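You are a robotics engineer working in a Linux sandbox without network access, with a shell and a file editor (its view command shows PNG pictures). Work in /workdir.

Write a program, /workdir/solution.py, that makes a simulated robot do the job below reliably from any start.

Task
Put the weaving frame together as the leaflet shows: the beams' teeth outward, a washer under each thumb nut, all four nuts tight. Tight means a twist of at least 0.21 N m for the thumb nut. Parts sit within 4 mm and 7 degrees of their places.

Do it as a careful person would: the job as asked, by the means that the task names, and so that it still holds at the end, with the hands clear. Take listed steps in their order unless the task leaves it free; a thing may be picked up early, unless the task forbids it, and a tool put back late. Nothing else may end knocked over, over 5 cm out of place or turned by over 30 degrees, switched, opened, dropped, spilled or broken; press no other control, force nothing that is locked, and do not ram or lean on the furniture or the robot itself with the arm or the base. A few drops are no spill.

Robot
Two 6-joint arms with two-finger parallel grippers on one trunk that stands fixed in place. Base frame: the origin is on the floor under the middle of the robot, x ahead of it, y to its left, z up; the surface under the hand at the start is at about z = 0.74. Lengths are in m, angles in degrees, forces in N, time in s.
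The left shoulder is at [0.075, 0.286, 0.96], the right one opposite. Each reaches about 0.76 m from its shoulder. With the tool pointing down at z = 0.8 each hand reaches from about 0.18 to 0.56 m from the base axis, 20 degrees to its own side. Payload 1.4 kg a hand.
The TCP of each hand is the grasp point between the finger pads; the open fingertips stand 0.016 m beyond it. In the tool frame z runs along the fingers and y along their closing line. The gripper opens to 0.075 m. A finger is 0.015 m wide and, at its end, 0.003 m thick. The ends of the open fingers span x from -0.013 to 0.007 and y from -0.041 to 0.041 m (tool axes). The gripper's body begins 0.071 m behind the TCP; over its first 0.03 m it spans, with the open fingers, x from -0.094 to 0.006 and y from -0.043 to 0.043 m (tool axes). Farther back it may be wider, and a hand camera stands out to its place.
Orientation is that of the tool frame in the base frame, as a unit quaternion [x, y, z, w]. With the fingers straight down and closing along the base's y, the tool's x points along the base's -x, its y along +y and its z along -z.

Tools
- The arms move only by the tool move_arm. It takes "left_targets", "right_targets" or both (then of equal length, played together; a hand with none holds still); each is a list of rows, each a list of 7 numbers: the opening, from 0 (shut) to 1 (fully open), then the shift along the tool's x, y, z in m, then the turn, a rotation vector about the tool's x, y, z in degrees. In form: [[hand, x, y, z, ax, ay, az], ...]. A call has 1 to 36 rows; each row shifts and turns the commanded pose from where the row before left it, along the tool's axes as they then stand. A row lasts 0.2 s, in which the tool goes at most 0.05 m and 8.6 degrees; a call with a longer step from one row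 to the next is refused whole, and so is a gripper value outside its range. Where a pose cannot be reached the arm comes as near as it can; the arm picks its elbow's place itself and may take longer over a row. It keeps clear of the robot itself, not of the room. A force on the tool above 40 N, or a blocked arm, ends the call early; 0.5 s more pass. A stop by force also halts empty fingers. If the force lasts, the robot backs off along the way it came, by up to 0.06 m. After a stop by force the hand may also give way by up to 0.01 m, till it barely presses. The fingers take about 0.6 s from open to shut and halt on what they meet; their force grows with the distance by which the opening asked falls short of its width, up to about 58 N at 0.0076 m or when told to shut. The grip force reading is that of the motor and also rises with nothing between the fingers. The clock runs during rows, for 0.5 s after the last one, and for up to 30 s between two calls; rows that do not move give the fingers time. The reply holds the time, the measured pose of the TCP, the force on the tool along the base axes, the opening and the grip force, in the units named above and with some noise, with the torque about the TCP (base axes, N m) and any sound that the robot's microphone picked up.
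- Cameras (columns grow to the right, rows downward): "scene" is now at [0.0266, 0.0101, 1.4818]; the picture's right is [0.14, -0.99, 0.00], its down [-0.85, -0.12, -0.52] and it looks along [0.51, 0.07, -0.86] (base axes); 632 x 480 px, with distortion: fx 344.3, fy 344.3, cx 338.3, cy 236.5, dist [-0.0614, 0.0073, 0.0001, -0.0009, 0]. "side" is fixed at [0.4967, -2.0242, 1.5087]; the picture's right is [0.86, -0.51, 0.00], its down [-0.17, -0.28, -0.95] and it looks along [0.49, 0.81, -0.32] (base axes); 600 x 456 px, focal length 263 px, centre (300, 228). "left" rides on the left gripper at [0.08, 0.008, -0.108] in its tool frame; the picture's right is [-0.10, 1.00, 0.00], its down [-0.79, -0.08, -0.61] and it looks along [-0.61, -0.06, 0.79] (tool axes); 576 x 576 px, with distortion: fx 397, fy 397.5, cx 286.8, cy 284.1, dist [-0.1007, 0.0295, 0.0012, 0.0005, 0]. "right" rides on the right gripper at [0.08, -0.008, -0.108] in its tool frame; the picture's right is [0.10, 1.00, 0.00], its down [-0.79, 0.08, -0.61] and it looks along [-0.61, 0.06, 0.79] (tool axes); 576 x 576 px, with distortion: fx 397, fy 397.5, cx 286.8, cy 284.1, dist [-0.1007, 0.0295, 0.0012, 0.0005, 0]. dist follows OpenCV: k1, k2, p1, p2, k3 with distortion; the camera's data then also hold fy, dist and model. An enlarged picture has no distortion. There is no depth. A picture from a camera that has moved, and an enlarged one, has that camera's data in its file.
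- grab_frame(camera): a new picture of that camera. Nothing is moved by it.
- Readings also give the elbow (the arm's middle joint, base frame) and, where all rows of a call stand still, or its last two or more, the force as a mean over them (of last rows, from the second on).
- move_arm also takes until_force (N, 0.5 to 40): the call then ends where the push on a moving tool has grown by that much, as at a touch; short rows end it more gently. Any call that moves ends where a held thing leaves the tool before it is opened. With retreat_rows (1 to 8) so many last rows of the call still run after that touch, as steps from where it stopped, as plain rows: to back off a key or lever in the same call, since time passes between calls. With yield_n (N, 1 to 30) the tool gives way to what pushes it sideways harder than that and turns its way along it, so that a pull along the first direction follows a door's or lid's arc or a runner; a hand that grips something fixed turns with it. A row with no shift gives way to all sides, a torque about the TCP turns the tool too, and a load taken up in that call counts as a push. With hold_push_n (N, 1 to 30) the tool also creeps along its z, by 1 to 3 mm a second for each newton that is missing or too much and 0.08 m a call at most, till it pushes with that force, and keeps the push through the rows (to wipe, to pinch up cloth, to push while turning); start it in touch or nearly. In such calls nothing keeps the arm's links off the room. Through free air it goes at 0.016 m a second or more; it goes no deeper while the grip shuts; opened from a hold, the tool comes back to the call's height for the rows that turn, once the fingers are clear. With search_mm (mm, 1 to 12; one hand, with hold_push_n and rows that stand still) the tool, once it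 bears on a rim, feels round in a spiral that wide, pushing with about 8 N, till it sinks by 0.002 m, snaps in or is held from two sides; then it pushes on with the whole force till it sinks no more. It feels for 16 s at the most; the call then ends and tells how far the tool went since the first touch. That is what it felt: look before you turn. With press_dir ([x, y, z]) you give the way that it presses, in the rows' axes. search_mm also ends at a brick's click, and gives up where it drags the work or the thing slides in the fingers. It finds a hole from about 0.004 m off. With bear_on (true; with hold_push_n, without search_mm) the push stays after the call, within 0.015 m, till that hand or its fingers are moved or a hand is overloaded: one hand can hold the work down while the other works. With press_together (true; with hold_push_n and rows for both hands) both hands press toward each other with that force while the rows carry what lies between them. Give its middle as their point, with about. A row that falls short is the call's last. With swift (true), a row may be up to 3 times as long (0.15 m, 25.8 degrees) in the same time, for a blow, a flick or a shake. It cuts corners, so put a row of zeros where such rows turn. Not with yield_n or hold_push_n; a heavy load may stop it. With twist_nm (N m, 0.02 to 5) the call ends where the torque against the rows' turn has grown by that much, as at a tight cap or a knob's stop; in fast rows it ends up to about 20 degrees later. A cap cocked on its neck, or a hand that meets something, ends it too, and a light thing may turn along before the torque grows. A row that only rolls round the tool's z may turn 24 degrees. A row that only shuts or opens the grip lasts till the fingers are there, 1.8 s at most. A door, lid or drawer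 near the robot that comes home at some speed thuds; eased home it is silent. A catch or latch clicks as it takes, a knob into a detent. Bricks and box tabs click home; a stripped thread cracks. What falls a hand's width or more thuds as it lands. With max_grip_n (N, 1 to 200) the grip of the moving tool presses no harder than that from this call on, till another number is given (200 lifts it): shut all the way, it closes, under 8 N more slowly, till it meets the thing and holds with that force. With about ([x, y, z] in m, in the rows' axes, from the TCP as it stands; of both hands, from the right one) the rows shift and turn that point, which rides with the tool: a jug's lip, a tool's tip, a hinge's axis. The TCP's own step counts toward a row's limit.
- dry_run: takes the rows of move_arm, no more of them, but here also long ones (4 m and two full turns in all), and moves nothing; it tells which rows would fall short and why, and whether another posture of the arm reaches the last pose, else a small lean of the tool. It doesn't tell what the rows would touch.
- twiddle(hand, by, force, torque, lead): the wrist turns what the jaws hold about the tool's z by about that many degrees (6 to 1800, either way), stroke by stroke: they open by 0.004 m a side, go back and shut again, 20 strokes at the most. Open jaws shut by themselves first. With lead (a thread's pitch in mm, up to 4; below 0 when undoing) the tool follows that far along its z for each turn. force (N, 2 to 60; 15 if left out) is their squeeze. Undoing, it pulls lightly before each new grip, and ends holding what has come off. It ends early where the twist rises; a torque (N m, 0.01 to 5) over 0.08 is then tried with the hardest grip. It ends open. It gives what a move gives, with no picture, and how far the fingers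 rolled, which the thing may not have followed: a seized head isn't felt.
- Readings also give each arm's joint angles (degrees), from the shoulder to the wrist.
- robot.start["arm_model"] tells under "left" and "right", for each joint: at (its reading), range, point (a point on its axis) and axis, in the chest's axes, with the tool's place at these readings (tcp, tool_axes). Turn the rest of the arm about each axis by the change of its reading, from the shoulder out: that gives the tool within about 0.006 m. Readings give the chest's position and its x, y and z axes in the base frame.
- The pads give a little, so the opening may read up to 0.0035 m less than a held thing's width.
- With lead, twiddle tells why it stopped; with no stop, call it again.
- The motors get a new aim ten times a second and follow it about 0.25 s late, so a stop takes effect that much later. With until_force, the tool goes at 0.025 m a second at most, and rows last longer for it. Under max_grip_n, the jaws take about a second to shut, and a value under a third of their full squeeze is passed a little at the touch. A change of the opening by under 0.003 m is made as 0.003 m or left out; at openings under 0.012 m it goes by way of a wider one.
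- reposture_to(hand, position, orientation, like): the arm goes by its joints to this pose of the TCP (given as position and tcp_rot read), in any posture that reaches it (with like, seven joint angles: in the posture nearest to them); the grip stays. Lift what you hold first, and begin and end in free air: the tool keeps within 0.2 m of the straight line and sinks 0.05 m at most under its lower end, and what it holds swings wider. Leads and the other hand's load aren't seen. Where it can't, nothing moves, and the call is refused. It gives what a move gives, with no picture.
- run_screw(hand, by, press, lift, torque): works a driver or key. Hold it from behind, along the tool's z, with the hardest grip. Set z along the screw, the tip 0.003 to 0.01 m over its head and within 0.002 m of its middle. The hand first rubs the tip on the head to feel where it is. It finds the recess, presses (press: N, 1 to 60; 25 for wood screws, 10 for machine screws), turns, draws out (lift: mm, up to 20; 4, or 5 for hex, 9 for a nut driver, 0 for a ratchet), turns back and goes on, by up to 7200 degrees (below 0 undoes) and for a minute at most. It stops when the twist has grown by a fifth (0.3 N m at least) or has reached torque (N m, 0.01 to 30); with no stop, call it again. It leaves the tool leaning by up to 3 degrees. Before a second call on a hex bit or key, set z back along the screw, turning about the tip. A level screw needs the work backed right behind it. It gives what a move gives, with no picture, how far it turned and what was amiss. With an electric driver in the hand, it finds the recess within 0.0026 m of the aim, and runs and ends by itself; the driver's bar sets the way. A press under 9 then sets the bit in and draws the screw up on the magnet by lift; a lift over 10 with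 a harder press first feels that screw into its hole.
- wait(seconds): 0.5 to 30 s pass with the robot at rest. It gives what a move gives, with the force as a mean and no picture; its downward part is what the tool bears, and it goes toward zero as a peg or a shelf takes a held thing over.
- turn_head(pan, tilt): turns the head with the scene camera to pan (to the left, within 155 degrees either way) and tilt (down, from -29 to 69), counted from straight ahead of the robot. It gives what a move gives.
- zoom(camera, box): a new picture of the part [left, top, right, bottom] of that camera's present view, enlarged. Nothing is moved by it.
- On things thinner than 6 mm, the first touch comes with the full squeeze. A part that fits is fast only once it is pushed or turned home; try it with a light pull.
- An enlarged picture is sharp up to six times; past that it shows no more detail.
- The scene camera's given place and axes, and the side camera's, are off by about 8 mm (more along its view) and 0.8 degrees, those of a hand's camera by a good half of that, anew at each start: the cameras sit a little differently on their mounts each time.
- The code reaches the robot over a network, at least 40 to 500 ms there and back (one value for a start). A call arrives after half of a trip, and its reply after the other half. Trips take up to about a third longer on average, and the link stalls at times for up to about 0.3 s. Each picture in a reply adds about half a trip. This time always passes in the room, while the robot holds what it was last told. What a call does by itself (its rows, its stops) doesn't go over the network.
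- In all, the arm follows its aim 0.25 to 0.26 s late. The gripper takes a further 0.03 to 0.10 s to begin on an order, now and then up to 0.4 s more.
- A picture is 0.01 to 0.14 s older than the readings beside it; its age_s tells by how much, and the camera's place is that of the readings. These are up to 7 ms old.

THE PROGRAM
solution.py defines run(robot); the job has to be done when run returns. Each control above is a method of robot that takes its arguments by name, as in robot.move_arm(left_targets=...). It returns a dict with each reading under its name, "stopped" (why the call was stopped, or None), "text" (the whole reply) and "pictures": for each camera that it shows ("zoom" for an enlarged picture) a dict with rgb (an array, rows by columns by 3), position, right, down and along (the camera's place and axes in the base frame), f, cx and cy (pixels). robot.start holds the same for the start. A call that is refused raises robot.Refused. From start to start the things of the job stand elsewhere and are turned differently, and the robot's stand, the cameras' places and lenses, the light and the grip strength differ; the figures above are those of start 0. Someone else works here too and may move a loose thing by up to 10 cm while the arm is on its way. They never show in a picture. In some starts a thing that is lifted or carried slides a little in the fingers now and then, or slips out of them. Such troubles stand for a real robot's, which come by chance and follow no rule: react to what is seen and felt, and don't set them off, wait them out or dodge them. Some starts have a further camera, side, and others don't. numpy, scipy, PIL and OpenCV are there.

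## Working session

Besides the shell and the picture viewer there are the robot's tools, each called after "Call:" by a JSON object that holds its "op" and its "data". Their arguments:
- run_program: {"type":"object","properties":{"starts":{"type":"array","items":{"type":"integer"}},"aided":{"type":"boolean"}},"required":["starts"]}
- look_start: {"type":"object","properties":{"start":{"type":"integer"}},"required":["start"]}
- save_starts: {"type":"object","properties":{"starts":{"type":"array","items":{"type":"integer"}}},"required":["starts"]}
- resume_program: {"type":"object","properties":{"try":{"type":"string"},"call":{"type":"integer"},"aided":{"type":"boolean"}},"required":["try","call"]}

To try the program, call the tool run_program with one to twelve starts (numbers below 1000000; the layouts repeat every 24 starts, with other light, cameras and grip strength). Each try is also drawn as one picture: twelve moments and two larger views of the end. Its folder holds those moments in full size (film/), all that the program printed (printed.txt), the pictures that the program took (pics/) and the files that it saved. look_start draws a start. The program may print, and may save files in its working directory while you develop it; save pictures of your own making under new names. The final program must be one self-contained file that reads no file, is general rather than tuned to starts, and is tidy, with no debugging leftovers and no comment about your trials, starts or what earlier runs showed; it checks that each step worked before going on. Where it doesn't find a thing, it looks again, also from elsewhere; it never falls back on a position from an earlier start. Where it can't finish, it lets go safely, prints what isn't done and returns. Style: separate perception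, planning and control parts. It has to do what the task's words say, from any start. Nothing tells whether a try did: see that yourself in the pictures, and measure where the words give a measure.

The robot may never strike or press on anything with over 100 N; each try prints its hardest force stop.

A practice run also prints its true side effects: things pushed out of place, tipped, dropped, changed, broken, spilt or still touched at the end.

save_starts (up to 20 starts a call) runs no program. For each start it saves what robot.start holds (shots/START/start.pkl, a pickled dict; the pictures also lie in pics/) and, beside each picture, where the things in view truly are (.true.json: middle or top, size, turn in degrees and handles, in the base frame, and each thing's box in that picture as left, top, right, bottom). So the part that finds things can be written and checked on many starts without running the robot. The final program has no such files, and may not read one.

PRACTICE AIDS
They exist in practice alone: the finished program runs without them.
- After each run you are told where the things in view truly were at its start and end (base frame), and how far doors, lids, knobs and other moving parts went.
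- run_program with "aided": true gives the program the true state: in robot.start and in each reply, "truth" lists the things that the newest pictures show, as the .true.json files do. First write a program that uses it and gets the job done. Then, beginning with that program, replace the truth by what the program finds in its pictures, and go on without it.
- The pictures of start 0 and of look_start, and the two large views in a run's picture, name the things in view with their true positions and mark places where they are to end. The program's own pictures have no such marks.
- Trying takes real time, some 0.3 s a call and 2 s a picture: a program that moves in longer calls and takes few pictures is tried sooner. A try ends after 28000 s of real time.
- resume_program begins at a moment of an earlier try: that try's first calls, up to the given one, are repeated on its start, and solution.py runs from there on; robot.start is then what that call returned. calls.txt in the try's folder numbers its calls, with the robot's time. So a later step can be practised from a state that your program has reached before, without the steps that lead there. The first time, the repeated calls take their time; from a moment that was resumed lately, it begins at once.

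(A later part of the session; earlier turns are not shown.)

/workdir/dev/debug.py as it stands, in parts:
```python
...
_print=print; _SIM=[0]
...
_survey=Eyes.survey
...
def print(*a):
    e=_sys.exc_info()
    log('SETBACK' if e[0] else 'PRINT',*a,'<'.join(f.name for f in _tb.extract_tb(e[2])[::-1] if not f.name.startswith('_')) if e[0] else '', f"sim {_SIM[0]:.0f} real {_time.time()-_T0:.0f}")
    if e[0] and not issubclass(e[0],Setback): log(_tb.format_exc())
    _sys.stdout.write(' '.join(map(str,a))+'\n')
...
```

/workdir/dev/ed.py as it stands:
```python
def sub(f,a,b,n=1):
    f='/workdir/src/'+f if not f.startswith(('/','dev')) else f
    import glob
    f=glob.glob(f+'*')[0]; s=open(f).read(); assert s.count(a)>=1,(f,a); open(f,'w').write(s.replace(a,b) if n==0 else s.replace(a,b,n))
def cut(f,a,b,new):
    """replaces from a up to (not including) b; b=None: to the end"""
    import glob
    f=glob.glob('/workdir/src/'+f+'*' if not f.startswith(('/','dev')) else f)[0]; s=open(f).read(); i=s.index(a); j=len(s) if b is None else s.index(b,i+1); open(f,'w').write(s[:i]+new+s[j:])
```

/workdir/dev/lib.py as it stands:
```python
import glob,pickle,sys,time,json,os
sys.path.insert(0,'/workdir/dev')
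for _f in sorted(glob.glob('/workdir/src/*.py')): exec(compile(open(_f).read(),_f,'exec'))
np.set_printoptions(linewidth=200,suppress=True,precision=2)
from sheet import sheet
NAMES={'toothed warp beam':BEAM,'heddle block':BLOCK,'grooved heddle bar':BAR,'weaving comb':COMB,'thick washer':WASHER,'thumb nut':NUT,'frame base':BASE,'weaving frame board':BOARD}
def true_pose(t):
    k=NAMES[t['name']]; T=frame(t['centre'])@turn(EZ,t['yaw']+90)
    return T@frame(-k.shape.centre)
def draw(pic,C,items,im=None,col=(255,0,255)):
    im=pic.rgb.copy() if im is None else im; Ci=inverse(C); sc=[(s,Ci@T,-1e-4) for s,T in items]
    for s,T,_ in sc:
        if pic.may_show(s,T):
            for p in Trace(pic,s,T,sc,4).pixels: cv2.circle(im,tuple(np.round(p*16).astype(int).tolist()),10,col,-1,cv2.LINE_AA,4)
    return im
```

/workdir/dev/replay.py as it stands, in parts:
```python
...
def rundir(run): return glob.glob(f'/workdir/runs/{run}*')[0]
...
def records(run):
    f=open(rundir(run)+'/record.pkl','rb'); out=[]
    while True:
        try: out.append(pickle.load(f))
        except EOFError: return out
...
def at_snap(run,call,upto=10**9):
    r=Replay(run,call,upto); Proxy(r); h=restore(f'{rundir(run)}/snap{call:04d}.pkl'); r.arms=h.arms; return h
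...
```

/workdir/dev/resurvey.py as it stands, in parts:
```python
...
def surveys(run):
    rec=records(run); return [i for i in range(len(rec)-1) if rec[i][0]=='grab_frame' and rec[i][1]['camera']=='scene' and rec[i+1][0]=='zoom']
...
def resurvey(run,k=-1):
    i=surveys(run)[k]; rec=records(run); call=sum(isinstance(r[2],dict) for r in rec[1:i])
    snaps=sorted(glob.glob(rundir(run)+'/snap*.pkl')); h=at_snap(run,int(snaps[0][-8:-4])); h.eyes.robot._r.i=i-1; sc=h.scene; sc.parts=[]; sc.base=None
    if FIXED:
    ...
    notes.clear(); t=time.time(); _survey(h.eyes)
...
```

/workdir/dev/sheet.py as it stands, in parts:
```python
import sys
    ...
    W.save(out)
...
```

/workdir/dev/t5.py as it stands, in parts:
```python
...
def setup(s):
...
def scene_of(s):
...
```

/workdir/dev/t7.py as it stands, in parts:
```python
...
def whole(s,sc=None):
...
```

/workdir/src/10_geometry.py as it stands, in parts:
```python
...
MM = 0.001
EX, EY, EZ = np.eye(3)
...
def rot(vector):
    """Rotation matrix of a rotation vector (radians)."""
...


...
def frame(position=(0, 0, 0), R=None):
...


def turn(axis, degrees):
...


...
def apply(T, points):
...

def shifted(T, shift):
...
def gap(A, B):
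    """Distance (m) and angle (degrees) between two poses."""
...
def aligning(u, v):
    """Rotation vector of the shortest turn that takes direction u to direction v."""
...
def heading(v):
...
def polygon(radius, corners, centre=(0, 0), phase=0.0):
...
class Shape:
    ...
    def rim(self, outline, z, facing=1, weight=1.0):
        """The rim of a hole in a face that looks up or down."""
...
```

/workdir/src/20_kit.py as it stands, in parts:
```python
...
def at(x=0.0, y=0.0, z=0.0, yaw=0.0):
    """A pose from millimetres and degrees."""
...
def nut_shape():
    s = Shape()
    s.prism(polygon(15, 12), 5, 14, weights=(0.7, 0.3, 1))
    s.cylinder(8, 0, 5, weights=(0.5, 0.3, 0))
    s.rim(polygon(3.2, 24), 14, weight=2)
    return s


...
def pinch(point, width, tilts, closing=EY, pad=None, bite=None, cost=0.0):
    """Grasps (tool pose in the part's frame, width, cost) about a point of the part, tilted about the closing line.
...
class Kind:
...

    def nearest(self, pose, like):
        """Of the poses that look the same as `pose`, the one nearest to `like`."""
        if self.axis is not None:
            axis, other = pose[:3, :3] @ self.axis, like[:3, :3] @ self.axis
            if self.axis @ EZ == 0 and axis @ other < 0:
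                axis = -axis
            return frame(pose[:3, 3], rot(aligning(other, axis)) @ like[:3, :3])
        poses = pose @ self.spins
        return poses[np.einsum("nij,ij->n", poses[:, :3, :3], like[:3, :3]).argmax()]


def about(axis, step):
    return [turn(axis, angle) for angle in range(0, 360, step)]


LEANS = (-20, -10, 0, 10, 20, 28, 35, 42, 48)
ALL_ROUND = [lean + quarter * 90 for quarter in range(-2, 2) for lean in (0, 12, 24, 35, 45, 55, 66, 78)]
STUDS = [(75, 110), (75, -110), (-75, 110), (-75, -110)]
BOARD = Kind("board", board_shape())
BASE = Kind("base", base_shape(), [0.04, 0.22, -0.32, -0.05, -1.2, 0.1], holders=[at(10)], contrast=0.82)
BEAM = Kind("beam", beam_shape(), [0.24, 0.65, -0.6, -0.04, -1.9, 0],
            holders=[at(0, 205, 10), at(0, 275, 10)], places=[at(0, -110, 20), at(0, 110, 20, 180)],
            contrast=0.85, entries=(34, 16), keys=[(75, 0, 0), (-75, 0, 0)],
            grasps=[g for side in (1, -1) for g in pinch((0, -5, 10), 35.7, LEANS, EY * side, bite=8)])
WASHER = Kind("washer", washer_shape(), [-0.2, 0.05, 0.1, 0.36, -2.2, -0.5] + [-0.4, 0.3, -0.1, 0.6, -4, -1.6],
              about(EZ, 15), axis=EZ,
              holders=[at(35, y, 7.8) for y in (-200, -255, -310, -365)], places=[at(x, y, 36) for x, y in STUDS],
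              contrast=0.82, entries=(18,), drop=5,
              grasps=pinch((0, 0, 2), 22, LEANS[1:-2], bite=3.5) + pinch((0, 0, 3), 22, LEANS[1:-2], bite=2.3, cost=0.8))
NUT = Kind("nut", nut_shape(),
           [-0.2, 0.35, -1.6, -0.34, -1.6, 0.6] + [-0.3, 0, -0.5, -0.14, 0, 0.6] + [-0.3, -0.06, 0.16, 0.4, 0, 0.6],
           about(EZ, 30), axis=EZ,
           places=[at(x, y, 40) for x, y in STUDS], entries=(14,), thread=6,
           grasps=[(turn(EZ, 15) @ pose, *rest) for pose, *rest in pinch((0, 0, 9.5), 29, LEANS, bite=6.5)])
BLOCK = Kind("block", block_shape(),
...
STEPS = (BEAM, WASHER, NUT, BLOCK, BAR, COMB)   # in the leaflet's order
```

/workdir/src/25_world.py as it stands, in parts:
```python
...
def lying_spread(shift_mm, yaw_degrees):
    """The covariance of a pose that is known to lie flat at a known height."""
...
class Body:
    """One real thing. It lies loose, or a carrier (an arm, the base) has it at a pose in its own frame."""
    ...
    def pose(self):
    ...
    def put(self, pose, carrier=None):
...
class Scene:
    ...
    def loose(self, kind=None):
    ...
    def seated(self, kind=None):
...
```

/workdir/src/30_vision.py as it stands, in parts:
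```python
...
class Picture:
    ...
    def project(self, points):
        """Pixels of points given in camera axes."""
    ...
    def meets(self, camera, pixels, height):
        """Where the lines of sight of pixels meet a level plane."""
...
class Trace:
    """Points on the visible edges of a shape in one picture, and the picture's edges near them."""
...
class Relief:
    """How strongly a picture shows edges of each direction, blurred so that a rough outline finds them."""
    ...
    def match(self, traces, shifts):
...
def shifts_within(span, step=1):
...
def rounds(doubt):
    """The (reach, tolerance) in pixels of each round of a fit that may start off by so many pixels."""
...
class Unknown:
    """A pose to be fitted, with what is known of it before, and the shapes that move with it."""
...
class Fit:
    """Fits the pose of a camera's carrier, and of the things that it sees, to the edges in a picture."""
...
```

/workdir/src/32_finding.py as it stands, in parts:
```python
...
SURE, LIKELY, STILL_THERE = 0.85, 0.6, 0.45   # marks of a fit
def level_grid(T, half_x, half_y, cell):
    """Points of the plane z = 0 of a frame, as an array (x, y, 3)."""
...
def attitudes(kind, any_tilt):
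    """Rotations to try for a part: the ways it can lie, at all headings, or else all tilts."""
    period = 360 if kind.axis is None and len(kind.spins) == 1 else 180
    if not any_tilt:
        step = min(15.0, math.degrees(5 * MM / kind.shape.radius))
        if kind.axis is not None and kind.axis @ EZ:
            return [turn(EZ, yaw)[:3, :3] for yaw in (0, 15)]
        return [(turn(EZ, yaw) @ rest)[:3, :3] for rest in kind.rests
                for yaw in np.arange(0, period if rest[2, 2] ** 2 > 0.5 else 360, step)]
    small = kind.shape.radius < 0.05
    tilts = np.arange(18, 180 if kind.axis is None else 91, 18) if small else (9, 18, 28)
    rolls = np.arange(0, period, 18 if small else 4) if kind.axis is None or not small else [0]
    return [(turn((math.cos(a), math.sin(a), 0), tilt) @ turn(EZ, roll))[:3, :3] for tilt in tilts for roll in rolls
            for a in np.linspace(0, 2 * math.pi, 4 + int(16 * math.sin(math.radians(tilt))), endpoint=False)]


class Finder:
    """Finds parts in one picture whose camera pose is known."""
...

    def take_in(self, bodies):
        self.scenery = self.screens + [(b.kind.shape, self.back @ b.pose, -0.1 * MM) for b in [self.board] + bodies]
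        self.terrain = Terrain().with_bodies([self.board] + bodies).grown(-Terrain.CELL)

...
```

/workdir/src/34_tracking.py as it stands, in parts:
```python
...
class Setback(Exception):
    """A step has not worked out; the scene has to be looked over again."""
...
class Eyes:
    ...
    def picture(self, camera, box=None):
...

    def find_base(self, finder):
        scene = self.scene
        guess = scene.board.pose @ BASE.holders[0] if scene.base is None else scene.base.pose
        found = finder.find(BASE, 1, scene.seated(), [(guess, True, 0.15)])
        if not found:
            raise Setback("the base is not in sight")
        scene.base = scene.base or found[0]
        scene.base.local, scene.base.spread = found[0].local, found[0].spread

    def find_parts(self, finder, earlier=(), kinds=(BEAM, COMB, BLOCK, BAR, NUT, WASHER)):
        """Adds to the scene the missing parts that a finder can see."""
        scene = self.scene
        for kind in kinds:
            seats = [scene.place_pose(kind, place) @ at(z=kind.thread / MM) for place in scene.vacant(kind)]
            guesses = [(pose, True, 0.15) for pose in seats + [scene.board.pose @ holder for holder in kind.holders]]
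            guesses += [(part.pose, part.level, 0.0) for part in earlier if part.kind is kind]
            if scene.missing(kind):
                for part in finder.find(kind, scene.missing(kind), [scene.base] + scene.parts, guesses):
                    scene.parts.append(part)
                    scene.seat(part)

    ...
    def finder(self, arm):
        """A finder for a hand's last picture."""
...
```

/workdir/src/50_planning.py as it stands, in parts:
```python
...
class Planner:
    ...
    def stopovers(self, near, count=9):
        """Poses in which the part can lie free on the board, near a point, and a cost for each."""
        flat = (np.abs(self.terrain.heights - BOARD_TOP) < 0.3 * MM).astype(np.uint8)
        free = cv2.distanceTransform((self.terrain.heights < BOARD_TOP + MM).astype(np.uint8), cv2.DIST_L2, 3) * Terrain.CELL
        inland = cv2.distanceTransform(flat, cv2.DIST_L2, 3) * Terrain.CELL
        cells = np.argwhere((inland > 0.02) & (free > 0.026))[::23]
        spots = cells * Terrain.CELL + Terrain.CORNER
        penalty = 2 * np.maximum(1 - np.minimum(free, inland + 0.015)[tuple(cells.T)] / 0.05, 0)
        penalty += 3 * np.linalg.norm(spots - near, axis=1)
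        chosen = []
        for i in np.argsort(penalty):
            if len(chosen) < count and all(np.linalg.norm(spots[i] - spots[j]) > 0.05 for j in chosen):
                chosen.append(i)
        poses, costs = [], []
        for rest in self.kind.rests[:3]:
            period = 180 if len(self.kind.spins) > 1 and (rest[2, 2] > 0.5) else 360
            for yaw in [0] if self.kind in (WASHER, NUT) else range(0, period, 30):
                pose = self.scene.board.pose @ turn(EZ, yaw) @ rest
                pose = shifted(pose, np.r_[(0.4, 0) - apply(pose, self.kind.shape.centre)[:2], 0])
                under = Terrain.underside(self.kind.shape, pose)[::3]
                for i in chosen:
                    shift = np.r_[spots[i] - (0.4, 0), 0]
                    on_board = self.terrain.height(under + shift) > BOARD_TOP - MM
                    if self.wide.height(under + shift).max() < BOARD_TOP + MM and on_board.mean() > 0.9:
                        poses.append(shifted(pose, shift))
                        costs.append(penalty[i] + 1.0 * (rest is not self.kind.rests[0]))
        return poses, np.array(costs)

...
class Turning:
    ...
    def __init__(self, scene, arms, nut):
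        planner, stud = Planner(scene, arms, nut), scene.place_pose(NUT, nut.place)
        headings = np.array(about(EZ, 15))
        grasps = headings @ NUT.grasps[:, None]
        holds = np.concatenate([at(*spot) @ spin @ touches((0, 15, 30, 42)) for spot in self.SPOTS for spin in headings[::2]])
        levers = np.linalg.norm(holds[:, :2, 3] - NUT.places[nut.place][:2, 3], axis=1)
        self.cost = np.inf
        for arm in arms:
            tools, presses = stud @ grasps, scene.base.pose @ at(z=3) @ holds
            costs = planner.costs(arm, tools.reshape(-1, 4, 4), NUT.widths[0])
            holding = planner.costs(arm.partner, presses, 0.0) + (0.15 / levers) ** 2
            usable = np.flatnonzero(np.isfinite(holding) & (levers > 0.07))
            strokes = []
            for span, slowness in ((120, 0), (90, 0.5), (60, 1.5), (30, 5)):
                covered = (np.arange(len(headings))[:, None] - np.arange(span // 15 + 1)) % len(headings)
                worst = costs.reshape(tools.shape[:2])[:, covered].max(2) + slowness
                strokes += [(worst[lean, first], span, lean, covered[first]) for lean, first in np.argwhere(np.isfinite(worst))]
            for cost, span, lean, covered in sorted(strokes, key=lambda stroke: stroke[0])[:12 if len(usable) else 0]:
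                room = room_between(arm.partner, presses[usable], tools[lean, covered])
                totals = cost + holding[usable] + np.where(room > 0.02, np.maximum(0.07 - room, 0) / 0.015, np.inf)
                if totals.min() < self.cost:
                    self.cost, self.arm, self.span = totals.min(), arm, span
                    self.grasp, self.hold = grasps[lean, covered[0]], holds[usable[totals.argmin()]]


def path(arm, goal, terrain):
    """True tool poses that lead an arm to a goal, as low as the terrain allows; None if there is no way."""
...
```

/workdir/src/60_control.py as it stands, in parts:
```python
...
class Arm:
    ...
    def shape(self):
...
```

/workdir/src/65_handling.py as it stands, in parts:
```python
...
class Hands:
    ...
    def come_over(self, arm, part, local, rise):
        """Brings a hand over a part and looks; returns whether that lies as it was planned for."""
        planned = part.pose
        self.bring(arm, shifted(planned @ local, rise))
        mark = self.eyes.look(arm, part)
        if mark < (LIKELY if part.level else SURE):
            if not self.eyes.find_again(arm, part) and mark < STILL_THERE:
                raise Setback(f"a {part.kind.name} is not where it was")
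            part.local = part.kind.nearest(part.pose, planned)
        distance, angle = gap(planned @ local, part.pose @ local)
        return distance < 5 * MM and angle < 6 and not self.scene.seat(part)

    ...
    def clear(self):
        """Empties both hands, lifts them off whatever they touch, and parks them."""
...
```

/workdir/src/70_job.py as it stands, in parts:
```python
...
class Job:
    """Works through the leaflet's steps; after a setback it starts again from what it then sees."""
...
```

```bash
cd /workdir; grep -h "FOUND AGAIN" runs/*/log.txt | awk '{split($5,a,"/"); if (a[1]>8) print}' | head -20; grep -h "base is not" runs/*/log.txt | cut -c1-100 | head; cat > /tmp/e.py <<'E'
import sys; sys.path.insert(0,'/workdir/dev')
from ed import *
sub('20','''    s.rim(polygon(3.2, 24), 14, weight=2)
''','''    s.rim(polygon(3.2, 24), 14, weight=2)
    s.rim(polygon(3.2, 24), 0, facing=-1, weight=2)
''')
sub('20','''           about(EZ, 30), axis=EZ,
           places=[at(x, y, 40) for x, y in STUDS], entries=(14,), thread=6,
           grasps=[(turn(EZ, 15) @ pose, *rest) for pose, *rest in pinch((0, 0, 9.5), 29, LEANS, bite=6.5)])''',
'''           about(EZ, 30), axis=EZ, rests=[at(), at(z=14.5) @ turn(EY, 90) @ turn(EZ, 15), at(z=14) @ turn(EX, 180)],
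           places=[at(x, y, 40) for x, y in STUDS], entries=(14,), thread=6,
           grasps=pinch((0, 0, 9.5), 29, LEANS, FLAT, bite=6.5)
           + pinch((0, 0, 9.5), 29, [tilt for tilt in ALL_ROUND if not -30 < tilt < 50], FLAT, pad=(1, 12), cost=2))''')
sub('20','''STUDS = [''','''FLAT = turn(EZ, 15)[:3, 1]   # the normal of one of a nut's flats
STUDS = [''')
cut('20','    def nearest(','def about(','''    def nearest(self, pose, like, flats=False):
        """Of the poses that look the same as `pose`, the one nearest to `like`; a nut's flats only count if asked for."""
        if self.axis is not None and not flats:
            axis, other = pose[:3, :3] @ self.axis, like[:3, :3] @ self.axis
            if self.axis @ EZ == 0 and axis @ other < 0:
                axis = -axis
            return frame(pose[:3, 3], rot(aligning(other, axis)) @ like[:3, :3])
        poses = pose @ self.spins
        return poses[np.einsum("nij,ij->n", poses[:, :3, :3], like[:3, :3]).argmax()]

    def headings(self, rest, step):
        """The headings, a step apart, at which it looks different when it lies in some way."""
        if self.axis is not None and abs(rest[2, :3] @ self.axis) > 0.5:
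            return np.arange(0, 360 / len(self.spins), step)
        return np.arange(0, 180 if len(self.spins) > 1 and abs(rest[2, 2]) > 0.5 else 360, step)


''')
cut('32','    period = 360 if kind.axis is None','    return [(turn((math.cos(a)','''    if not any_tilt:
        step = min(15.0, math.degrees(5 * MM / kind.shape.radius))
        return [(turn(EZ, yaw) @ rest)[:3, :3] for rest in kind.rests for yaw in kind.headings(rest, step)]
    small = kind.shape.radius < 0.05
    tilts = np.arange(18, 91 if kind is WASHER else 180, 18) if small else (9, 18, 28)
    rolls = kind.headings(kind.rests[0], 30 if kind is NUT else 18 if small else 4)
''')
cut('50','            period = 180 if len(self.kind.spins)','                pose = self.scene.board.pose @ turn','''            for yaw in self.kind.headings(rest, 30):
''')
sub('50','grasps = headings @ NUT.grasps[:, None]','grasps = headings @ NUT.grasps[:len(LEANS), None]')
sub('65','part.local = part.kind.nearest(part.pose, planned)','part.local = part.kind.nearest(part.pose, planned, flats=part.kind is NUT)')
E
python3 /tmp/e.py; python3 - <<'E'
exec(open('/workdir/dev/lib.py').read())
for k in (BASE,)+STEPS: print(k.name,len(attitudes(k,False)),len(attitudes(k,True)),len(k.grasps))
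print(heading(NUT.grasps[0][:3,1]), apply(NUT.rests[1],NUT.shape.corners)[:,2].min(), np.sort(apply(NUT.rests[1],NUT.shape.corners)[:,2])[:5]*1000)
E
```

```text
[85] FOUND AGAIN 9/0 True 0s
[114] FOUND AGAIN 65/0 True 7s
[159] FOUND AGAIN 1/0 True 9s
[187] FOUND AGAIN 1/0 True 6s
[44] FOUND AGAIN 0/0 True 3s
[74] FOUND AGAIN 0/0 False 0s
[99] FOUND AGAIN 0/1 False 0s
[105] FOUND AGAIN 82/3 False 5s
[107] FOUND AGAIN 0/1 False 0s
[109] FOUND AGAIN 0/0 False 0s
[116] FOUND AGAIN 87/7 False 3s
[118] FOUND AGAIN 0/1 False 0s
[142] FOUND AGAIN 0/0 False 0s
[147] FOUND AGAIN 97/2 False 1s
[149] FOUND AGAIN 0/0 False 0s
[154] FOUND AGAIN 91/11 True 1s
[200] FOUND AGAIN 1/2 False 2s
[206] FOUND AGAIN 23/8 True 0s
[208] FOUND AGAIN 0/1 True 0s
[213] FOUND AGAIN 27/12 True 0s
[28] SETBACK Looking again: the base is not where it was. go_over<calibrate<look_over<work sim 48 re
[52] SETBACK Looking again: the base is not where it was. go_over<calibrate<look_over<work sim 86 re
base 201 2250 0
beam 126 2250 18
washer 1 76 12
nut 28 132 34
block 112 1320 121
bar 60 1125 9
comb 86 1320 78
105.00000000000001 1.1112605663976191e-05 [0.01 0.01 0.01 0.01 3.89]
```

```bash
cd /workdir; cat dev/t7.py dev/all7 dev/fake.py; ls dev/scenes; cat dev/x7.py; cat dev/f1.py | head -40
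```

```text
exec(open('/workdir/dev/fake.py').read())
out=[]
_c=Hands.carry
def _c2(self,m):
    p=m.part
    if isinstance(m,Slide): out.append(f"{p.kind.name[:2]}{m.arm.side[0].upper()}{angle_between((p.pose@m.hook)[:3,2],-EZ):.0f}SLIDE{np.round(m.shift[:2]*100).astype(int)}")
    else: out.append(f"{p.kind.name[:2]}{m.arm.side[0].upper()}{angle_between((p.pose@m.grasp)[:3,2],-EZ):.0f}>{'s' if m.place is None else m.place}({m.cost:.0f})")
    _c(self,m)
Hands.carry=_c2
_r=Screwing.run
def _r2(self): out.append(f'T{self.arm.side[0]}{self.plan.span}'); _r(self)
Screwing.run=_r2
def _fa(self,arm,part):
    d=self.scene.terrain([part]).grown(-.003).clearance(Terrain.underside(part.kind.shape,part.pose))
    if d>0: part.put(shifted(part.pose,-EZ*d))
    return True
Eyes.find_again=_fa
def whole(s,sc=None):
    h,r=faked(s,sc); j=Job(r); j.scene,j.arms,j.eyes,j.hands=h.scene,h.arms,h.eyes,h; out.clear(); t0=time.time()
    try:
        h.clear()
        while j.to_do():
            st=j.to_do()[0]
            j.fill(st) if isinstance(st,Kind) else Screwing(h,st).run()
        h.clear()
    except Setback as e: out.append(f'SETBACK {e}')
    print(s,*out,f'sim {r.t:.0f}s cpu {time.time()-t0:.0f}s',*r.warn,flush=True)
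if __name__=='__main__':
  for s in D:
    if not any(a.isdigit() for a in sys.argv) or str(s) in sys.argv: whole(s)
#!/bin/bash
cd /workdir; export OMP_NUM_THREADS=1 OPENBLAS_NUM_THREADS=1; (python3 dev/t7.py 0 1 3 4 6 7 > /tmp/o1 2>&1 &  python3 dev/t7.py 8 10 26 29 33 35 > /tmp/o2 2>&1; wait); cat /tmp/o1 /tmp/o2 | sed -E 's/(be|wa|nu)[LR][0-9]+>[0-9]\([0-3]\) //g'
# a kinematic stand-in for the robot; looks change nothing. For checking plans, paths and program flow offline.
REPLAY=True
import os; os.makedirs('/tmp/fk',exist_ok=True); os.chdir('/tmp/fk')
exec(open('/workdir/dev/t5.py').read().split("if __name__")[0])
class Fake:
    class Refused(Exception): pass
    def __init__(s):
        s.start=pickle.load(open('/workdir/shots/0/start.pkl','rb')); s.T={x:frame(s.start[x+'_position'],Rotation.from_quat(s.start[x+'_tcp_rot']).as_matrix()) for x in('left','right')}
        s.open={'left':.075,'right':.075}; s.width=0; s.t=0; s.n=0; s.left=6*360; s.link={x:Linkage(s.start['arm_model'][x],np.array(s.start['chest position'],float)) for x in s.T}; s.warn=set()
    def reply(s,stopped=None):
        s.t+=.65; s.n+=1; r={'stopped':stopped,'time_s':s.t,'text':'','pictures':{}}
        for x in s.T: r.update({x+'_position':s.T[x][:3,3],x+'_tcp_rot':Rotation.from_matrix(s.T[x][:3,:3]).as_quat(),x+'_opening':s.open[x],x+'_contact_force':[0,0,0],x+'_wrist_torque':[0,0,min(max(-s.left*.02,.04),.8)]})
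        return r
    def move_arm(s,left_targets=None,right_targets=None,swift=False,twist_nm=None,**k):
        x='left' if left_targets else 'right'; rows=left_targets or right_targets; assert 0<len(rows)<=36
        for g,*r in rows:
            assert 0<=g<=1 and np.linalg.norm(r[:3])<=.05*(3 if swift else 1) and np.linalg.norm(r[3:])<=8.6*(3 if swift else 1),r
            s.T[x]=s.T[x]@frame(r[:3],rot(np.radians(r[3:]))); s.t+=.2; s.open[x]=max(g*.075,s.width-.002)
            if s.link[x].margin(s.T[x])[0]<-1: s.warn.add(f'limit@{s.n}')
            if s.width==.029 and g*.075<.027:
                s.left-=np.linalg.norm(r[3:])
                if twist_nm and s.left<-20: return s.reply('twist')
        return s.reply()
    def wait(s,seconds): s.t+=seconds; return s.reply()
def faked(s,sc=None):
    sc=sc or scene_of(s)[0]; r=Fake(); arms=[Arm(r,x) for x in('left','right')]; arms[0].partner,arms[1].partner=arms[::-1]
    for a in arms: a.calibration.values*=0
    e=Eyes(r,sc); return Hands(sc,arms,e),r
def _look(self,arm,focus=None,pressing=False): self.robot.reply(); return 1.0
Eyes.look=_look
_take=Hands.take
def _take2(self,m): self.eyes.robot.width=m.width; return _take(self,m)
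Hands.take=_take2
_si=Screwing.__init__
def _si2(self,h,n): h.eyes.robot.width=.029; h.eyes.robot.left=6*360; _si(self,h,n)
Screwing.__init__=_si2
0.pkl
1.pkl
10.pkl
26.pkl
29.pkl
3.pkl
33.pkl
35.pkl
4.pkl
6.pkl
7.pkl
8.pkl
_todo=Job.to_do
Job.to_do=lambda self:[s for s in _todo(self) if s in (BLOCK,BAR,COMB)]
Job.MOST_SETBACKS=5
import pickle,sys,numpy as np
sys.path.insert(0,'/workdir/dev')
from sheet import sheet
L=pickle.load(open('/workdir/runs/006_start2/log.pkl','rb'))
ims=[]
for o in L:
    if o['tag'] in('g','gz') and o['cam']=='right':
        p=list(o['reply']['pictures'].values())[0]; print(o['tag'],o['last']['right_opening'],p['f'],p['cx'],p['cy'],p['rgb'].shape, p.keys())
        ims.append(p['rgb'])
sheet([ims[0],ims[1],ims[3],ims[7]],'/workdir/pics/s.png',2)
```

```bash
cd /workdir; cat > dev/t8.py <<'E'
# flipped and sideways nuts in the fake robot
exec(open('/workdir/dev/t7.py').read().split("if __name__")[0])
_todo=Job.to_do
Job.to_do=lambda self:[s for s in _todo(self) if isinstance(s,Kind) and s in (BEAM,WASHER,NUT)]
for s in map(int,sys.argv[1:]):
    sc=scene_of(s)[0]; nuts=[n for n in sc.loose(NUT) if n.level]
    for n,k in zip(nuts,(2,1,2)):
        T=n.pose@turn(EZ,40*k)@NUT.rests[k]; T[:2,3]+=(n.middle-apply(T,NUT.shape.centre))[:2]; n.put(T)
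    whole(s,sc)
E
export OMP_NUM_THREADS=1 OPENBLAS_NUM_THREADS=1; (python3 dev/t8.py 0 1 3 > /tmp/o1 2>&1 & python3 dev/t8.py 4 6 7 > /tmp/o2 2>&1; wait); cat /tmp/o1 /tmp/o2; dev/all7
```

```text
0 beL35>0(3) beL0>s(8) beL10>1(0) waR35>1(3) waR0>s(12) waL28>0(4) waR10>3(0) blR31>s(4) waR35>2(5) nuR35>1(4) nuR0>s(21) nuL45>0(10) SETBACK no nut can be taken to its place sim 438s cpu 12s
1 beL20>0(1) beL10>s(9) beL10>1(0) waL35>0(3) waL35>1(6) waR20>3(1) waR20>s(11) waL0>2(2) nuL42>0(5) nuR12>s(18) nuR42>1(5) blR43SLIDE[-9  0] blR20SLIDE[-2 -1] SETBACK no nut can be taken to its place sim 405s cpu 12s
3 beL28>0(2) beL0>s(10) beL10>1(0) waL35>0(5) waR0>s(14) waL35>1(6) waR10>3(0) waR20>s(11) waL0>2(2) nuR42>1(5) nuR24>s(22) nuL45>0(9) blR28SLIDE[-10  -4] SETBACK no nut can be taken to its place sim 465s cpu 13s
4 beL28>0(2) beL10>s(14) beR0>s(7) beL20>1(1) waR28>1(2) waR0>s(10) waL10>0(2) waR10>3(0) waR35>2(3) nuR28>1(2) nuR0>s(21) nuL45>0(10) SETBACK no nut can be taken to its place sim 442s cpu 12s
6 beL28>0(2) beL10>s(14) beR0>s(7) beL20>1(1) waL35>0(5) waR0>s(14) waL35>1(6) waR10>3(1) waR20>s(11) waL0>2(2) nuR29>1(4) nuR0>s(21) nuL45>0(9) SETBACK no nut can be taken to its place sim 492s cpu 12s
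7 beL28>0(2) beL10>s(16) beL10>s(9) beL10>1(0) waL35>0(5) waR0>s(14) waL35>1(6) waR10>3(1) waR20>s(11) waL0>2(2) nuL35>0(3) nuR12>s(17) nuR42>1(5) blR42SLIDE[2 0] blR36SLIDE[2 0] SETBACK no nut can be taken to its place sim 477s cpu 38s
0 beL0>s(8) waR0>s(12) waL28>0(4) blR31>s(4) waR35>2(5) nuR35>1(4) Tl90 Tl120 Tr120 Tr60 blR45>0(7) blR24>1(1) baL28>0(2) coR48>0(7) sim 1050s cpu 16s
1 beL10>s(9) waL35>1(6) waR20>s(11) nuR0>s(6) Tl90 Tr30 Tl120 Tr90 blL35>0(3) blR43SLIDE[-9  0] blR20SLIDE[-2 -1] blR42>1(11) baL20>0(1) coR28>s(9) coL0>0(0) sim 1078s cpu 17s
3 beL0>s(10) waL35>0(5) waR0>s(14) waL35>1(6) waR20>s(11) nuL42>1(4) nuR48>2(7) Tl90 Tr60 Tr120 Tl120 blR0>s(10) blL35>0(3) blR28SLIDE[-6 -2] blR45>s(12) blL0>1(0) baL20>0(1) coR28>s(9) coL0>0(0) sim 1125s cpu 19s
4 beL0>s(14) beR0>s(7) waR0>s(10) Tl90 Tr120 Tl120 Tr90 blR35>0(5) blR41>s(10) blL0>1(0) baL10>0(1) coR42>0(5) sim 1033s cpu 16s
6 beL0>s(9) waL35>0(5) waR0>s(14) waL35>1(6) waR20>s(11) nuR29>1(4) nuR48>2(7) Tl90 Tr60 Tl120 Tr120 blL35>0(4) blR35>1(3) baL20>0(1) coR28>s(9) coL0>0(0) sim 1061s cpu 16s
7 beL10>s(16) beL10>s(9) waL35>0(5) waR0>s(14) waL35>1(6) waR20>s(11) nuL42>1(4) nuR48>2(7) Tl90 Tl120 Tr120 Tr60 blR45>s(26) blR35>0(9) coR28>s(4) blR38>s(19) blR35>1(6) baL20>0(1) coL45>0(5) sim 1114s cpu 20s
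8 beL10>s(7) blR4>s(4) nuR6>2(5) Tl120 Tr60 Tr120 Tl120 blL0>0(0) blR35>1(7) baL0>0(0) coR0>s(6) coL0>0(0) sim 985s cpu 17s
10 beL42>0(6) beL0>s(8) waR0>s(12) waL28>0(4) nuL42>0(5) Tr60 Tl120 Tr120 Tl90 blR45>0(5) blR24>1(1) baL28>0(3) coR42>0(4) sim 996s cpu 14s
26 beL10>s(7) waL35>0(5) nuR42>0(4) Tr120 Tr120 Tl120 Tl120 blR24>0(1) blR0>1(0) baL10>0(0) coR20>0(1) sim 918s cpu 13s
29 beL0>s(8) waR0>s(9) Tl120 Tl120 Tr120 Tr60 blL35>0(3) blR35>1(3) baL0>0(0) coR20>s(7) coL0>0(0) sim 1030s cpu 15s
33 blR12>s(2) beL10>s(7) waR0>s(12) waL28>0(4) waR35>2(5) nuR35>1(4) nuR42>2(4) Tl90 Tr120 Tl120 Tr60 blR45>0(7) blR24>1(1) baL20>0(2) coR48>0(7) sim 1023s cpu 16s
35 beL35>0(4) beL0>s(7) waR0>s(11) Tr120 Tl90 Tr90 Tl120 blR35>0(3) blR24>1(1) baL20>0(1) coR28>0(3) sim 966s cpu 13s
```

```bash
cd /workdir; cat > /tmp/e.py <<'E'
import sys; sys.path.insert(0,'/workdir/dev')
from ed import *
sub('20','''           about(EZ, 30), axis=EZ, rests=[at(), at(z=14.5) @ turn(EY, 90) @ turn(EZ, 15), at(z=14) @ turn(EX, 180)],''',
'''           about(EZ, 30), axis=EZ, rests=[at(), at(z=14.5) @ turn(EY, 90) @ turn(EZ, 15), NUT_OVER],''')
sub('20','''           + pinch((0, 0, 9.5), 29, [tilt for tilt in ALL_ROUND if not -30 < tilt < 50], FLAT, pad=(1, 12), cost=2))''',
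'''           + pinch((0, 0, 9.5), 29, (-90, -66, -55, -45, -35, 55, 66, 90), FLAT, pad=(1, 12), cost=2)
           + [(NUT_OVER @ pose, *rest) for pose, *rest in pinch((0, 0, 7), 29, (0, 20, 35, 45, 50), FLAT, bite=5.5)])''')
sub('20','''STUDS = [''','''NUT_OVER = at(z=14) @ turn(EX, 180)
STUDS = [''')
E
python3 /tmp/e.py; export OMP_NUM_THREADS=1 OPENBLAS_NUM_THREADS=1; (python3 dev/t8.py 0 1 3 > /tmp/o1 2>&1 & python3 dev/t8.py 4 6 7 > /tmp/o2 2>&1; wait); cat /tmp/o1 /tmp/o2 | sed -E 's/(be|wa)[LR][0-9]+>[0-9s]\([0-9]+\) //g'
```

```text
0 blR31>s(4) nuR35>1(4) nuR0>s(21) nuL45>0(10) nuR50>s(22) nuR45>3(9) nuR50>s(23) nuL45>2(9) sim 589s cpu 15s
1 nuL42>0(5) nuR50>s(22) nuR35>1(9) nuR50>s(22) nuL45>3(9) nuR20SLIDE[-4 -2] nuR0>s(20) nuL45>2(9) sim 560s cpu 12s
3 nuR20SLIDE[-2 -4] nuR42>1(5) nuR0>s(21) nuL45>0(9) nuR50>s(22) nuL45>2(9) nuR50>s(22) nuL45>3(9) sim 630s cpu 15s
4 nuR28>1(2) nuR0>s(21) nuL45>0(10) nuR50>s(20) nuR42>3(5) nuR50>s(21) nuR42>2(6) sim 589s cpu 14s
6 nuR29>1(4) nuR0>s(21) nuL45>0(9) nuR50>s(19) nuR42>3(5) nuR50>s(22) nuL45>2(9) sim 642s cpu 15s
7 nuL35>0(3) nuR0>s(18) nuR42>1(5) nuR50>s(22) nuL45>2(9) nuR50>s(19) nuR42>3(5) sim 596s cpu 13s
```

```bash
cd /workdir; cat > dev/movedbase.py <<'E'
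# movedbase.py RUN:k ... : a survey with the base believed to be somewhere else
exec(open('/workdir/dev/resurvey.py').read().split("FIXED='-f'")[0])
rng=np.random.default_rng(0)
for a in sys.argv[1:]:
    run,_,k=a.partition(':'); i=surveys(run)[int(k)]; rec=records(run); call=sum(isinstance(r[2],dict) for r in rec[1:i])
    snaps=sorted(glob.glob(rundir(run)+'/snap*.pkl'))
    for d in (.012,.04,.09):
        h=at_snap(run,[int(s[-8:-4]) for s in snaps if int(s[-8:-4])<=call][-1]); h.eyes.robot._r.i=i-1; sc=h.scene
        true=sc.base.pose; b=rng.uniform(0,7); sc.base.local=shifted(true@turn(EZ,rng.normal()*d*150),[d*np.cos(b),d*np.sin(b),0]); n=len(sc.seated()); t=time.time(); notes.clear()
        try: _survey(h.eyes); r='%.1f/%.1f'%(gap(true,sc.base.pose)[0]*1000,gap(true,sc.base.pose)[1])
        except Setback as e: r=e
        _print(a,d,'seated',n,'->',len(sc.seated()),r,'%.0fs'%(time.time()-t),notes[:1],flush=True)
E
export OMP_NUM_THREADS=1 OPENBLAS_NUM_THREADS=1; (python3 dev/movedbase.py 031_start48:1 031_start48:2 031_start48:3 > /tmp/o1 2>&1 & python3 dev/movedbase.py 031_start32:1 031_start30:2 031_start28:-1 > /tmp/o2 2>&1; wait); cat /tmp/o1 /tmp/o2; python3 dev/resurvey.py -f 031_start32:1 031_start32:4 031_start32:5 031_start30:1
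```

```text
031_start48:1 0.012 seated 7 -> 7 12.6/0.2 53s ['ba0.57']
031_start48:1 0.04 seated 7 -> 7 the base is not in sight 58s []
031_start48:1 0.09 seated 7 -> 7 the base is not in sight 53s []
031_start48:2 0.012 seated 12 -> 12 the base is not in sight 54s []
031_start48:2 0.04 seated 12 -> 12 the base is not in sight 54s []
031_start48:2 0.09 seated 12 -> 12 the base is not in sight 48s []
031_start48:3 0.012 seated 13 -> 13 the base is not in sight 52s []
031_start48:3 0.04 seated 13 -> 13 the base is not in sight 48s []
031_start48:3 0.09 seated 13 -> 13 the base is not in sight 52s []
031_start32:1 0.012 seated 3 -> 3 11.3/0.0 49s ['ba0.51']
031_start32:1 0.04 seated 3 -> 3 the base is not in sight 48s []
031_start32:1 0.09 seated 3 -> 3 the base is not in sight 46s []
031_start30:2 0.012 seated 4 -> 4 the base is not in sight 79s []
031_start30:2 0.04 seated 4 -> 4 the base is not in sight 76s []
031_start30:2 0.09 seated 4 -> 4 the base is not in sight 74s []
031_start28:-1 0.012 seated 13 -> 13 the base is not in sight 48s []
031_start28:-1 0.04 seated 13 -> 13 the base is not in sight 52s []
031_start28:-1 0.09 seated 13 -> 13 the base is not in sight 53s []
031_start32 172 1s ba0.97 co1.09 co1.09 bl0.99 bl0.95 ba1.29 nu1.67 nu1.70 nu1.66 nu1.27 wa1.08 wa1.15 wa1.16 wa1.10 | seated be be wa | loose co bl bl~ ba nu nu nu nu~ wa wa wa
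031_start32 335 2s ba1.01 co1.09 co1.09 bl1.04 ba1.29 nu1.73 nu1.68 nu1.67 nu1.30 | seated be be wa wa wa | loose co bl bl ba nu nu nu nu~ wa
031_start32 354 1s ba0.99 co1.10 co1.10 bl1.05 bl0.98 ba1.27 nu1.74 nu1.68 nu1.66 nu1.32 wa1.19 | seated be be wa wa wa | loose co bl bl ba nu nu nu nu~ wa
031_start30 219 2s ba0.96 co1.01 co1.00 bl1.16 bl1.17 bl1.12 nu1.37 nu1.45 nu1.64 nu1.43 wa1.09 wa1.11 wa1.17 wa1.17 wa1.13 wa1.11 | seated be be | loose co bl bl ba nu nu~ nu nu wa wa wa wa
```

```bash
cd /workdir; grep -n "find_frame" src/*.py; cat > /tmp/e.py <<'E'
import sys; sys.path.insert(0,'/workdir/dev')
from ed import *
sub('32','''    def take_in(self, bodies):
''','''    def find_frame(self, pieces, near):
        """The best fit of the base with what is seated on it, as (shape, pose in its frame), flat and near a pose."""
        def fitted(pose, doubt):
            whole = Unknown(pose, lying_spread(8, 4), pieces)
            Fit(self.picture, Unknown(self.camera), np.eye(4), [whole], self.screens).run(rounds(doubt))
            return whole

        fits = [fitted(near, 6)]
        if fits[0].presence < SURE:
            relief, shifts, rough = Relief(self.picture, 3 * self.relief.step), shifts_within(6), []
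            for yaw, spot in itertools.product(range(-36, 37, 3), level_grid(np.eye(4), 0.12, 0.12, 0.04).reshape(-1, 3)):
                pose = shifted(near @ turn(EZ, yaw), spot)
                scores = relief.match([Trace(self.picture, shape, self.back @ pose @ local, [], 3 * relief.step)
                                       for shape, local in pieces if shape.radius > 0.1], shifts)
                middle = self.picture.project(apply(self.back, pose[None, :3, 3]))
                moved = self.picture.meets(self.camera, middle + shifts[scores.argmax()] * relief.step, pose[2, 3])
                rough.append((scores.max(), frame(moved[0], pose[:3, :3])))
            fits += [fitted(pose, 14) for _, pose in sorted(rough, key=lambda item: -item[0])[:12]]
        return max(fits, key=lambda whole: whole.presence)

    def take_in(self, bodies):
''')
cut('34','    def find_base(self, finder):','    def find_parts(','''    def find_base(self, finder):
        scene = self.scene
        base = scene.base or Body(BASE, scene.board.pose @ BASE.holders[0])
        found = finder.find_frame([(BASE.shape, np.eye(4))] + [(p.kind.shape, p.local) for p in scene.seated()], base.pose)
        if found.presence < STILL_THERE:
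            raise Setback("the base is not in sight")
        scene.base, base.local, base.spread = base, found.pose, lying_spread(1, 1.5)

''')
sub('dev/movedbase.py','''rng=''','''_ff=Finder.find_frame
def ff(s,p,n):
    w=_ff(s,p,n); notes.append('%.2f'%w.presence); return w
Finder.find_frame=ff
rng=''')
sub('dev/movedbase.py','for d in (.012,.04,.09)','for d in (0,.004,.012,.04,.1)')
E
python3 /tmp/e.py; export OMP_NUM_THREADS=1 OPENBLAS_NUM_THREADS=1; (python3 dev/movedbase.py 031_start48:1 031_start48:2 031_start48:3 > /tmp/o1 2>&1 & python3 dev/movedbase.py 031_start32:1 031_start30:2 031_start28:-1 > /tmp/o2 2>&1; wait); cat /tmp/o1 /tmp/o2
```

```text
031_start48:1 0 seated 7 -> 7 1.2/0.0 4s ['0.84']
031_start48:1 0.004 seated 7 -> 7 1.2/0.0 4s ['0.84']
031_start48:1 0.012 seated 7 -> 7 1.2/0.0 4s ['0.84']
031_start48:1 0.04 seated 7 -> 7 1.2/0.0 4s ['0.84']
031_start48:1 0.1 seated 7 -> 7 1.2/0.0 4s ['0.84']
031_start48:2 0 seated 12 -> 12 0.9/0.0 4s ['0.78']
031_start48:2 0.004 seated 12 -> 12 0.9/0.0 4s ['0.78']
031_start48:2 0.012 seated 12 -> 12 0.9/0.0 4s ['0.79']
031_start48:2 0.04 seated 12 -> 12 0.9/0.0 4s ['0.78']
031_start48:2 0.1 seated 12 -> 12 0.9/0.0 4s ['0.78']
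031_start48:3 0 seated 13 -> 14 0.5/0.1 4s ['0.77']
031_start48:3 0.004 seated 13 -> 14 0.5/0.1 4s ['0.78']
031_start48:3 0.012 seated 13 -> 14 0.5/0.1 4s ['0.77']
031_start48:3 0.04 seated 13 -> 14 0.5/0.1 4s ['0.77']
031_start48:3 0.1 seated 13 -> 14 0.5/0.1 4s ['0.78']
031_start32:1 0 seated 3 -> 3 0.1/0.0 2s ['0.86']
031_start32:1 0.004 seated 3 -> 3 0.1/0.0 4s ['0.86']
031_start32:1 0.012 seated 3 -> 3 0.1/0.0 4s ['0.86']
031_start32:1 0.04 seated 3 -> 3 0.1/0.0 4s ['0.86']
031_start32:1 0.1 seated 3 -> 3 0.1/0.0 4s ['0.86']
031_start30:2 0 seated 4 -> 5 0.3/0.0 4s ['0.81']
031_start30:2 0.004 seated 4 -> 5 0.3/0.0 4s ['0.81']
031_start30:2 0.012 seated 4 -> 5 0.3/0.0 4s ['0.82']
031_start30:2 0.04 seated 4 -> 5 0.3/0.0 4s ['0.82']
031_start30:2 0.1 seated 4 -> 5 0.3/0.0 4s ['0.81']
031_start28:-1 0 seated 13 -> 14 0.2/0.0 4s ['0.69']
031_start28:-1 0.004 seated 13 -> 14 0.2/0.0 4s ['0.70']
031_start28:-1 0.012 seated 13 -> 14 0.2/0.0 4s ['0.70']
031_start28:-1 0.04 seated 13 -> 14 0.2/0.0 4s ['0.70']
031_start28:-1 0.1 seated 13 -> 14 0.2/0.0 4s ['0.70']
```

```bash
cd /workdir; cat > /tmp/e.py <<'E'
import sys; sys.path.insert(0,'/workdir/dev')
from ed import *
cut('32','        fits = [fitted(near, 6)]','    def take_in(','''        relief, shifts, rough = Relief(self.picture, 3 * self.relief.step), shifts_within(6), []
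        for yaw, spot in itertools.product(range(-36, 37, 3), level_grid(np.eye(4), 0.12, 0.12, 0.04).reshape(-1, 3)):
            pose = shifted(near @ turn(EZ, yaw), spot)
            scores = relief.match([Trace(self.picture, shape, self.back @ pose @ local, [], 3 * relief.step)
                                   for shape, local in pieces if shape.radius > 0.1], shifts)
            middle = self.picture.project(apply(self.back, pose[None, :3, 3]))
            moved = self.picture.meets(self.camera, middle + shifts[scores.argmax()] * relief.step, pose[2, 3])
            rough.append((scores.max(), frame(moved[0], pose[:3, :3])))
        fits = [fitted(near, 6)] + [fitted(pose, 14) for _, pose in sorted(rough, key=lambda item: -item[0])[:8]]
        return max(fits, key=lambda whole: whole.presence)

''')
sub('34','if found.presence < STILL_THERE:\n            raise Setback("the base is not in','if found.presence < 0.5:\n            raise Setback("the base is not in')
E
python3 /tmp/e.py; cat dev/t5.py; cat dev/t4.py | head -50
```

```text
exec(open('/workdir/dev/lib.py').read())
D=pickle.load(open('/workdir/dev/surveys.pkl','rb'))
class R: pass
def setup(s):
    d=D[s]; r=R(); r.start=pickle.load(open('/workdir/shots/0/start.pkl','rb')); arms=[Arm(r,x) for x in('left','right')]; sc=Scene(); sc.board=Body(BOARD,d['B']); e=Eyes(r,sc)
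    pic=mosaic(d["tiles"]); set_white(pic,d["C"],sc.board.pose); f=Finder(pic,d["C"],sc.board); e.find_base(f); e.find_parts(f); sc.surroundings=obstacles(Picture(d['full']),d['C'],sc)
    return sc,arms
def scene_of(s):
    f=f'/workdir/dev/scenes/{s}.pkl'
    if not os.path.exists(f):
        sc,arms=setup(s); os.makedirs('/workdir/dev/scenes',exist_ok=True)
        pickle.dump((sc.board.pose,sc.base.pose,[(p.kind.name,p.pose,p.level) for p in sc.parts],sc.surroundings.heights.astype(np.float16)),open(f,'wb'))
    B,b,ps,h=pickle.load(open(f,'rb')); r=R(); r.start=pickle.load(open('/workdir/shots/0/start.pkl','rb')); arms=[Arm(r,x) for x in('left','right')]; sc=Scene()
    arms[0].partner,arms[1].partner=arms[::-1]; sc.board=Body(BOARD,B); sc.base=Body(BASE,b); sc.parts=[Body(globals()[n.upper()],T,l) for n,T,l in ps]; sc.surroundings=Terrain(np.where(h<.745,BENCH_TOP,h).astype(np.float32))
    return sc,arms
if __name__=='__main__':
  ims=[]
  for s in D:
    if any(a.isdigit() for a in sys.argv) and str(s) not in sys.argv: continue
    sc,arms=scene_of(s); h=sc.terrain().heights; ims.append(np.dstack([np.clip((h[::-1,::-1]-.73)*2000,0,255).astype(np.uint8)[130:700]]*3)); out=[]; t0=time.time()
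    for k in STEPS:
        for i in range(14):
            if not sc.vacant(k): break
            m=next_move(sc,arms,k)
            if m is None: out.append(f'NO MOVE {k.name} {sc.vacant(k)}'); break
            p=m.part; lean=angle_between((p.pose@m.grasp)[:3,2],-EZ); out.append(f"{p.kind.name[:2]}{m.arm.side[0].upper()}{lean:.0f}>{'s' if m.place is None else m.place}({m.cost:.0f})")
            if m.place is None: p.put(m.stopover); p.level=True
            else: p.put(sc.place_pose(k,m.place),sc.base); p.place=m.place
    print(s,*out,f'{time.time()-t0:.0f}s')
  sheet(ims,'/workdir/pics/s.png',3,450)
exec(open('/workdir/dev/lib.py').read())
D=pickle.load(open('/workdir/dev/surveys.pkl','rb')); ims=[]
for s in (0,3,33):
    d=D[s]; M=mosaic(d['tiles']); C=d['C']; board=Body(BOARD,d['B']); F=Finder(M,C,board)
    L=M.likeness(M.smooth,NUT); p=M.project(apply(inverse(C)@d['B'],np.array([[-.05,-.3,0]])))[0].astype(int)
    sl=np.s_[max(p[1]-200,0):p[1]+200,p[0]-250:p[0]+250]
    ims+=[M.rgb[sl],np.dstack([(L[sl]*255).astype(np.uint8)]*3)]
sheet(ims[::2]+ims[1::2],'/workdir/pics/s.png',3,400)
```

```bash
cd /workdir; cat > dev/t9.py <<'E'
# t9.py [starts]: redoes the first survey of the recorded layouts and compares with the cached scenes
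exec(open('/workdir/dev/t5.py').read().split("if __name__")[0])
for s in D:
    if any(a.isdigit() for a in sys.argv) and str(s) not in sys.argv: continue
    old=scene_of(s)[0]; t=time.time(); sc=setup(s)[0]; out=[]
    for p in old.parts:
        c=[q for q in sc.parts if q.kind is p.kind]
        q=min(c,key=lambda q:np.linalg.norm(q.middle-p.middle)) if c else None
        d,a=gap(p.pose,p.kind.nearest(q.pose,p.pose)) if q else (9,0)
        if d>.0015 or a>4 or p.level!=q.level: out.append(f'{p.kind.name} {np.round(p.middle*1000)} {d*1000:.1f}/{a:.0f} {p.level}>{q and q.level}')
    print(s,len(old.parts),len(sc.parts),'base %.1f'%(gap(old.base.pose,sc.base.pose)[0]*1000),*out,'%.0fs'%(time.time()-t),flush=True)
E
export OMP_NUM_THREADS=1 OPENBLAS_NUM_THREADS=1; (python3 dev/t9.py 0 1 3 4 6 7 > /tmp/o1 2>&1 & python3 dev/t9.py 8 10 26 29 33 35 > /tmp/o2 2>&1; wait); cat /tmp/o1 /tmp/o2
```

```text
0 14 14 base 0.0 6s
1 14 14 base 0.0 5s
3 14 14 base 0.0 4s
4 14 14 base 0.0 5s
6 14 14 base 0.0 4s
7 14 14 base 0.0 4s
8 14 14 base 0.0 7s
10 14 14 base 0.0 4s
26 14 14 base 0.0 4s
29 14 14 base 0.0 4s
33 14 14 base 0.0 4s
35 14 14 base 0.0 bar [479. 400. 760.] 15.6/10 True>False 10s
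```

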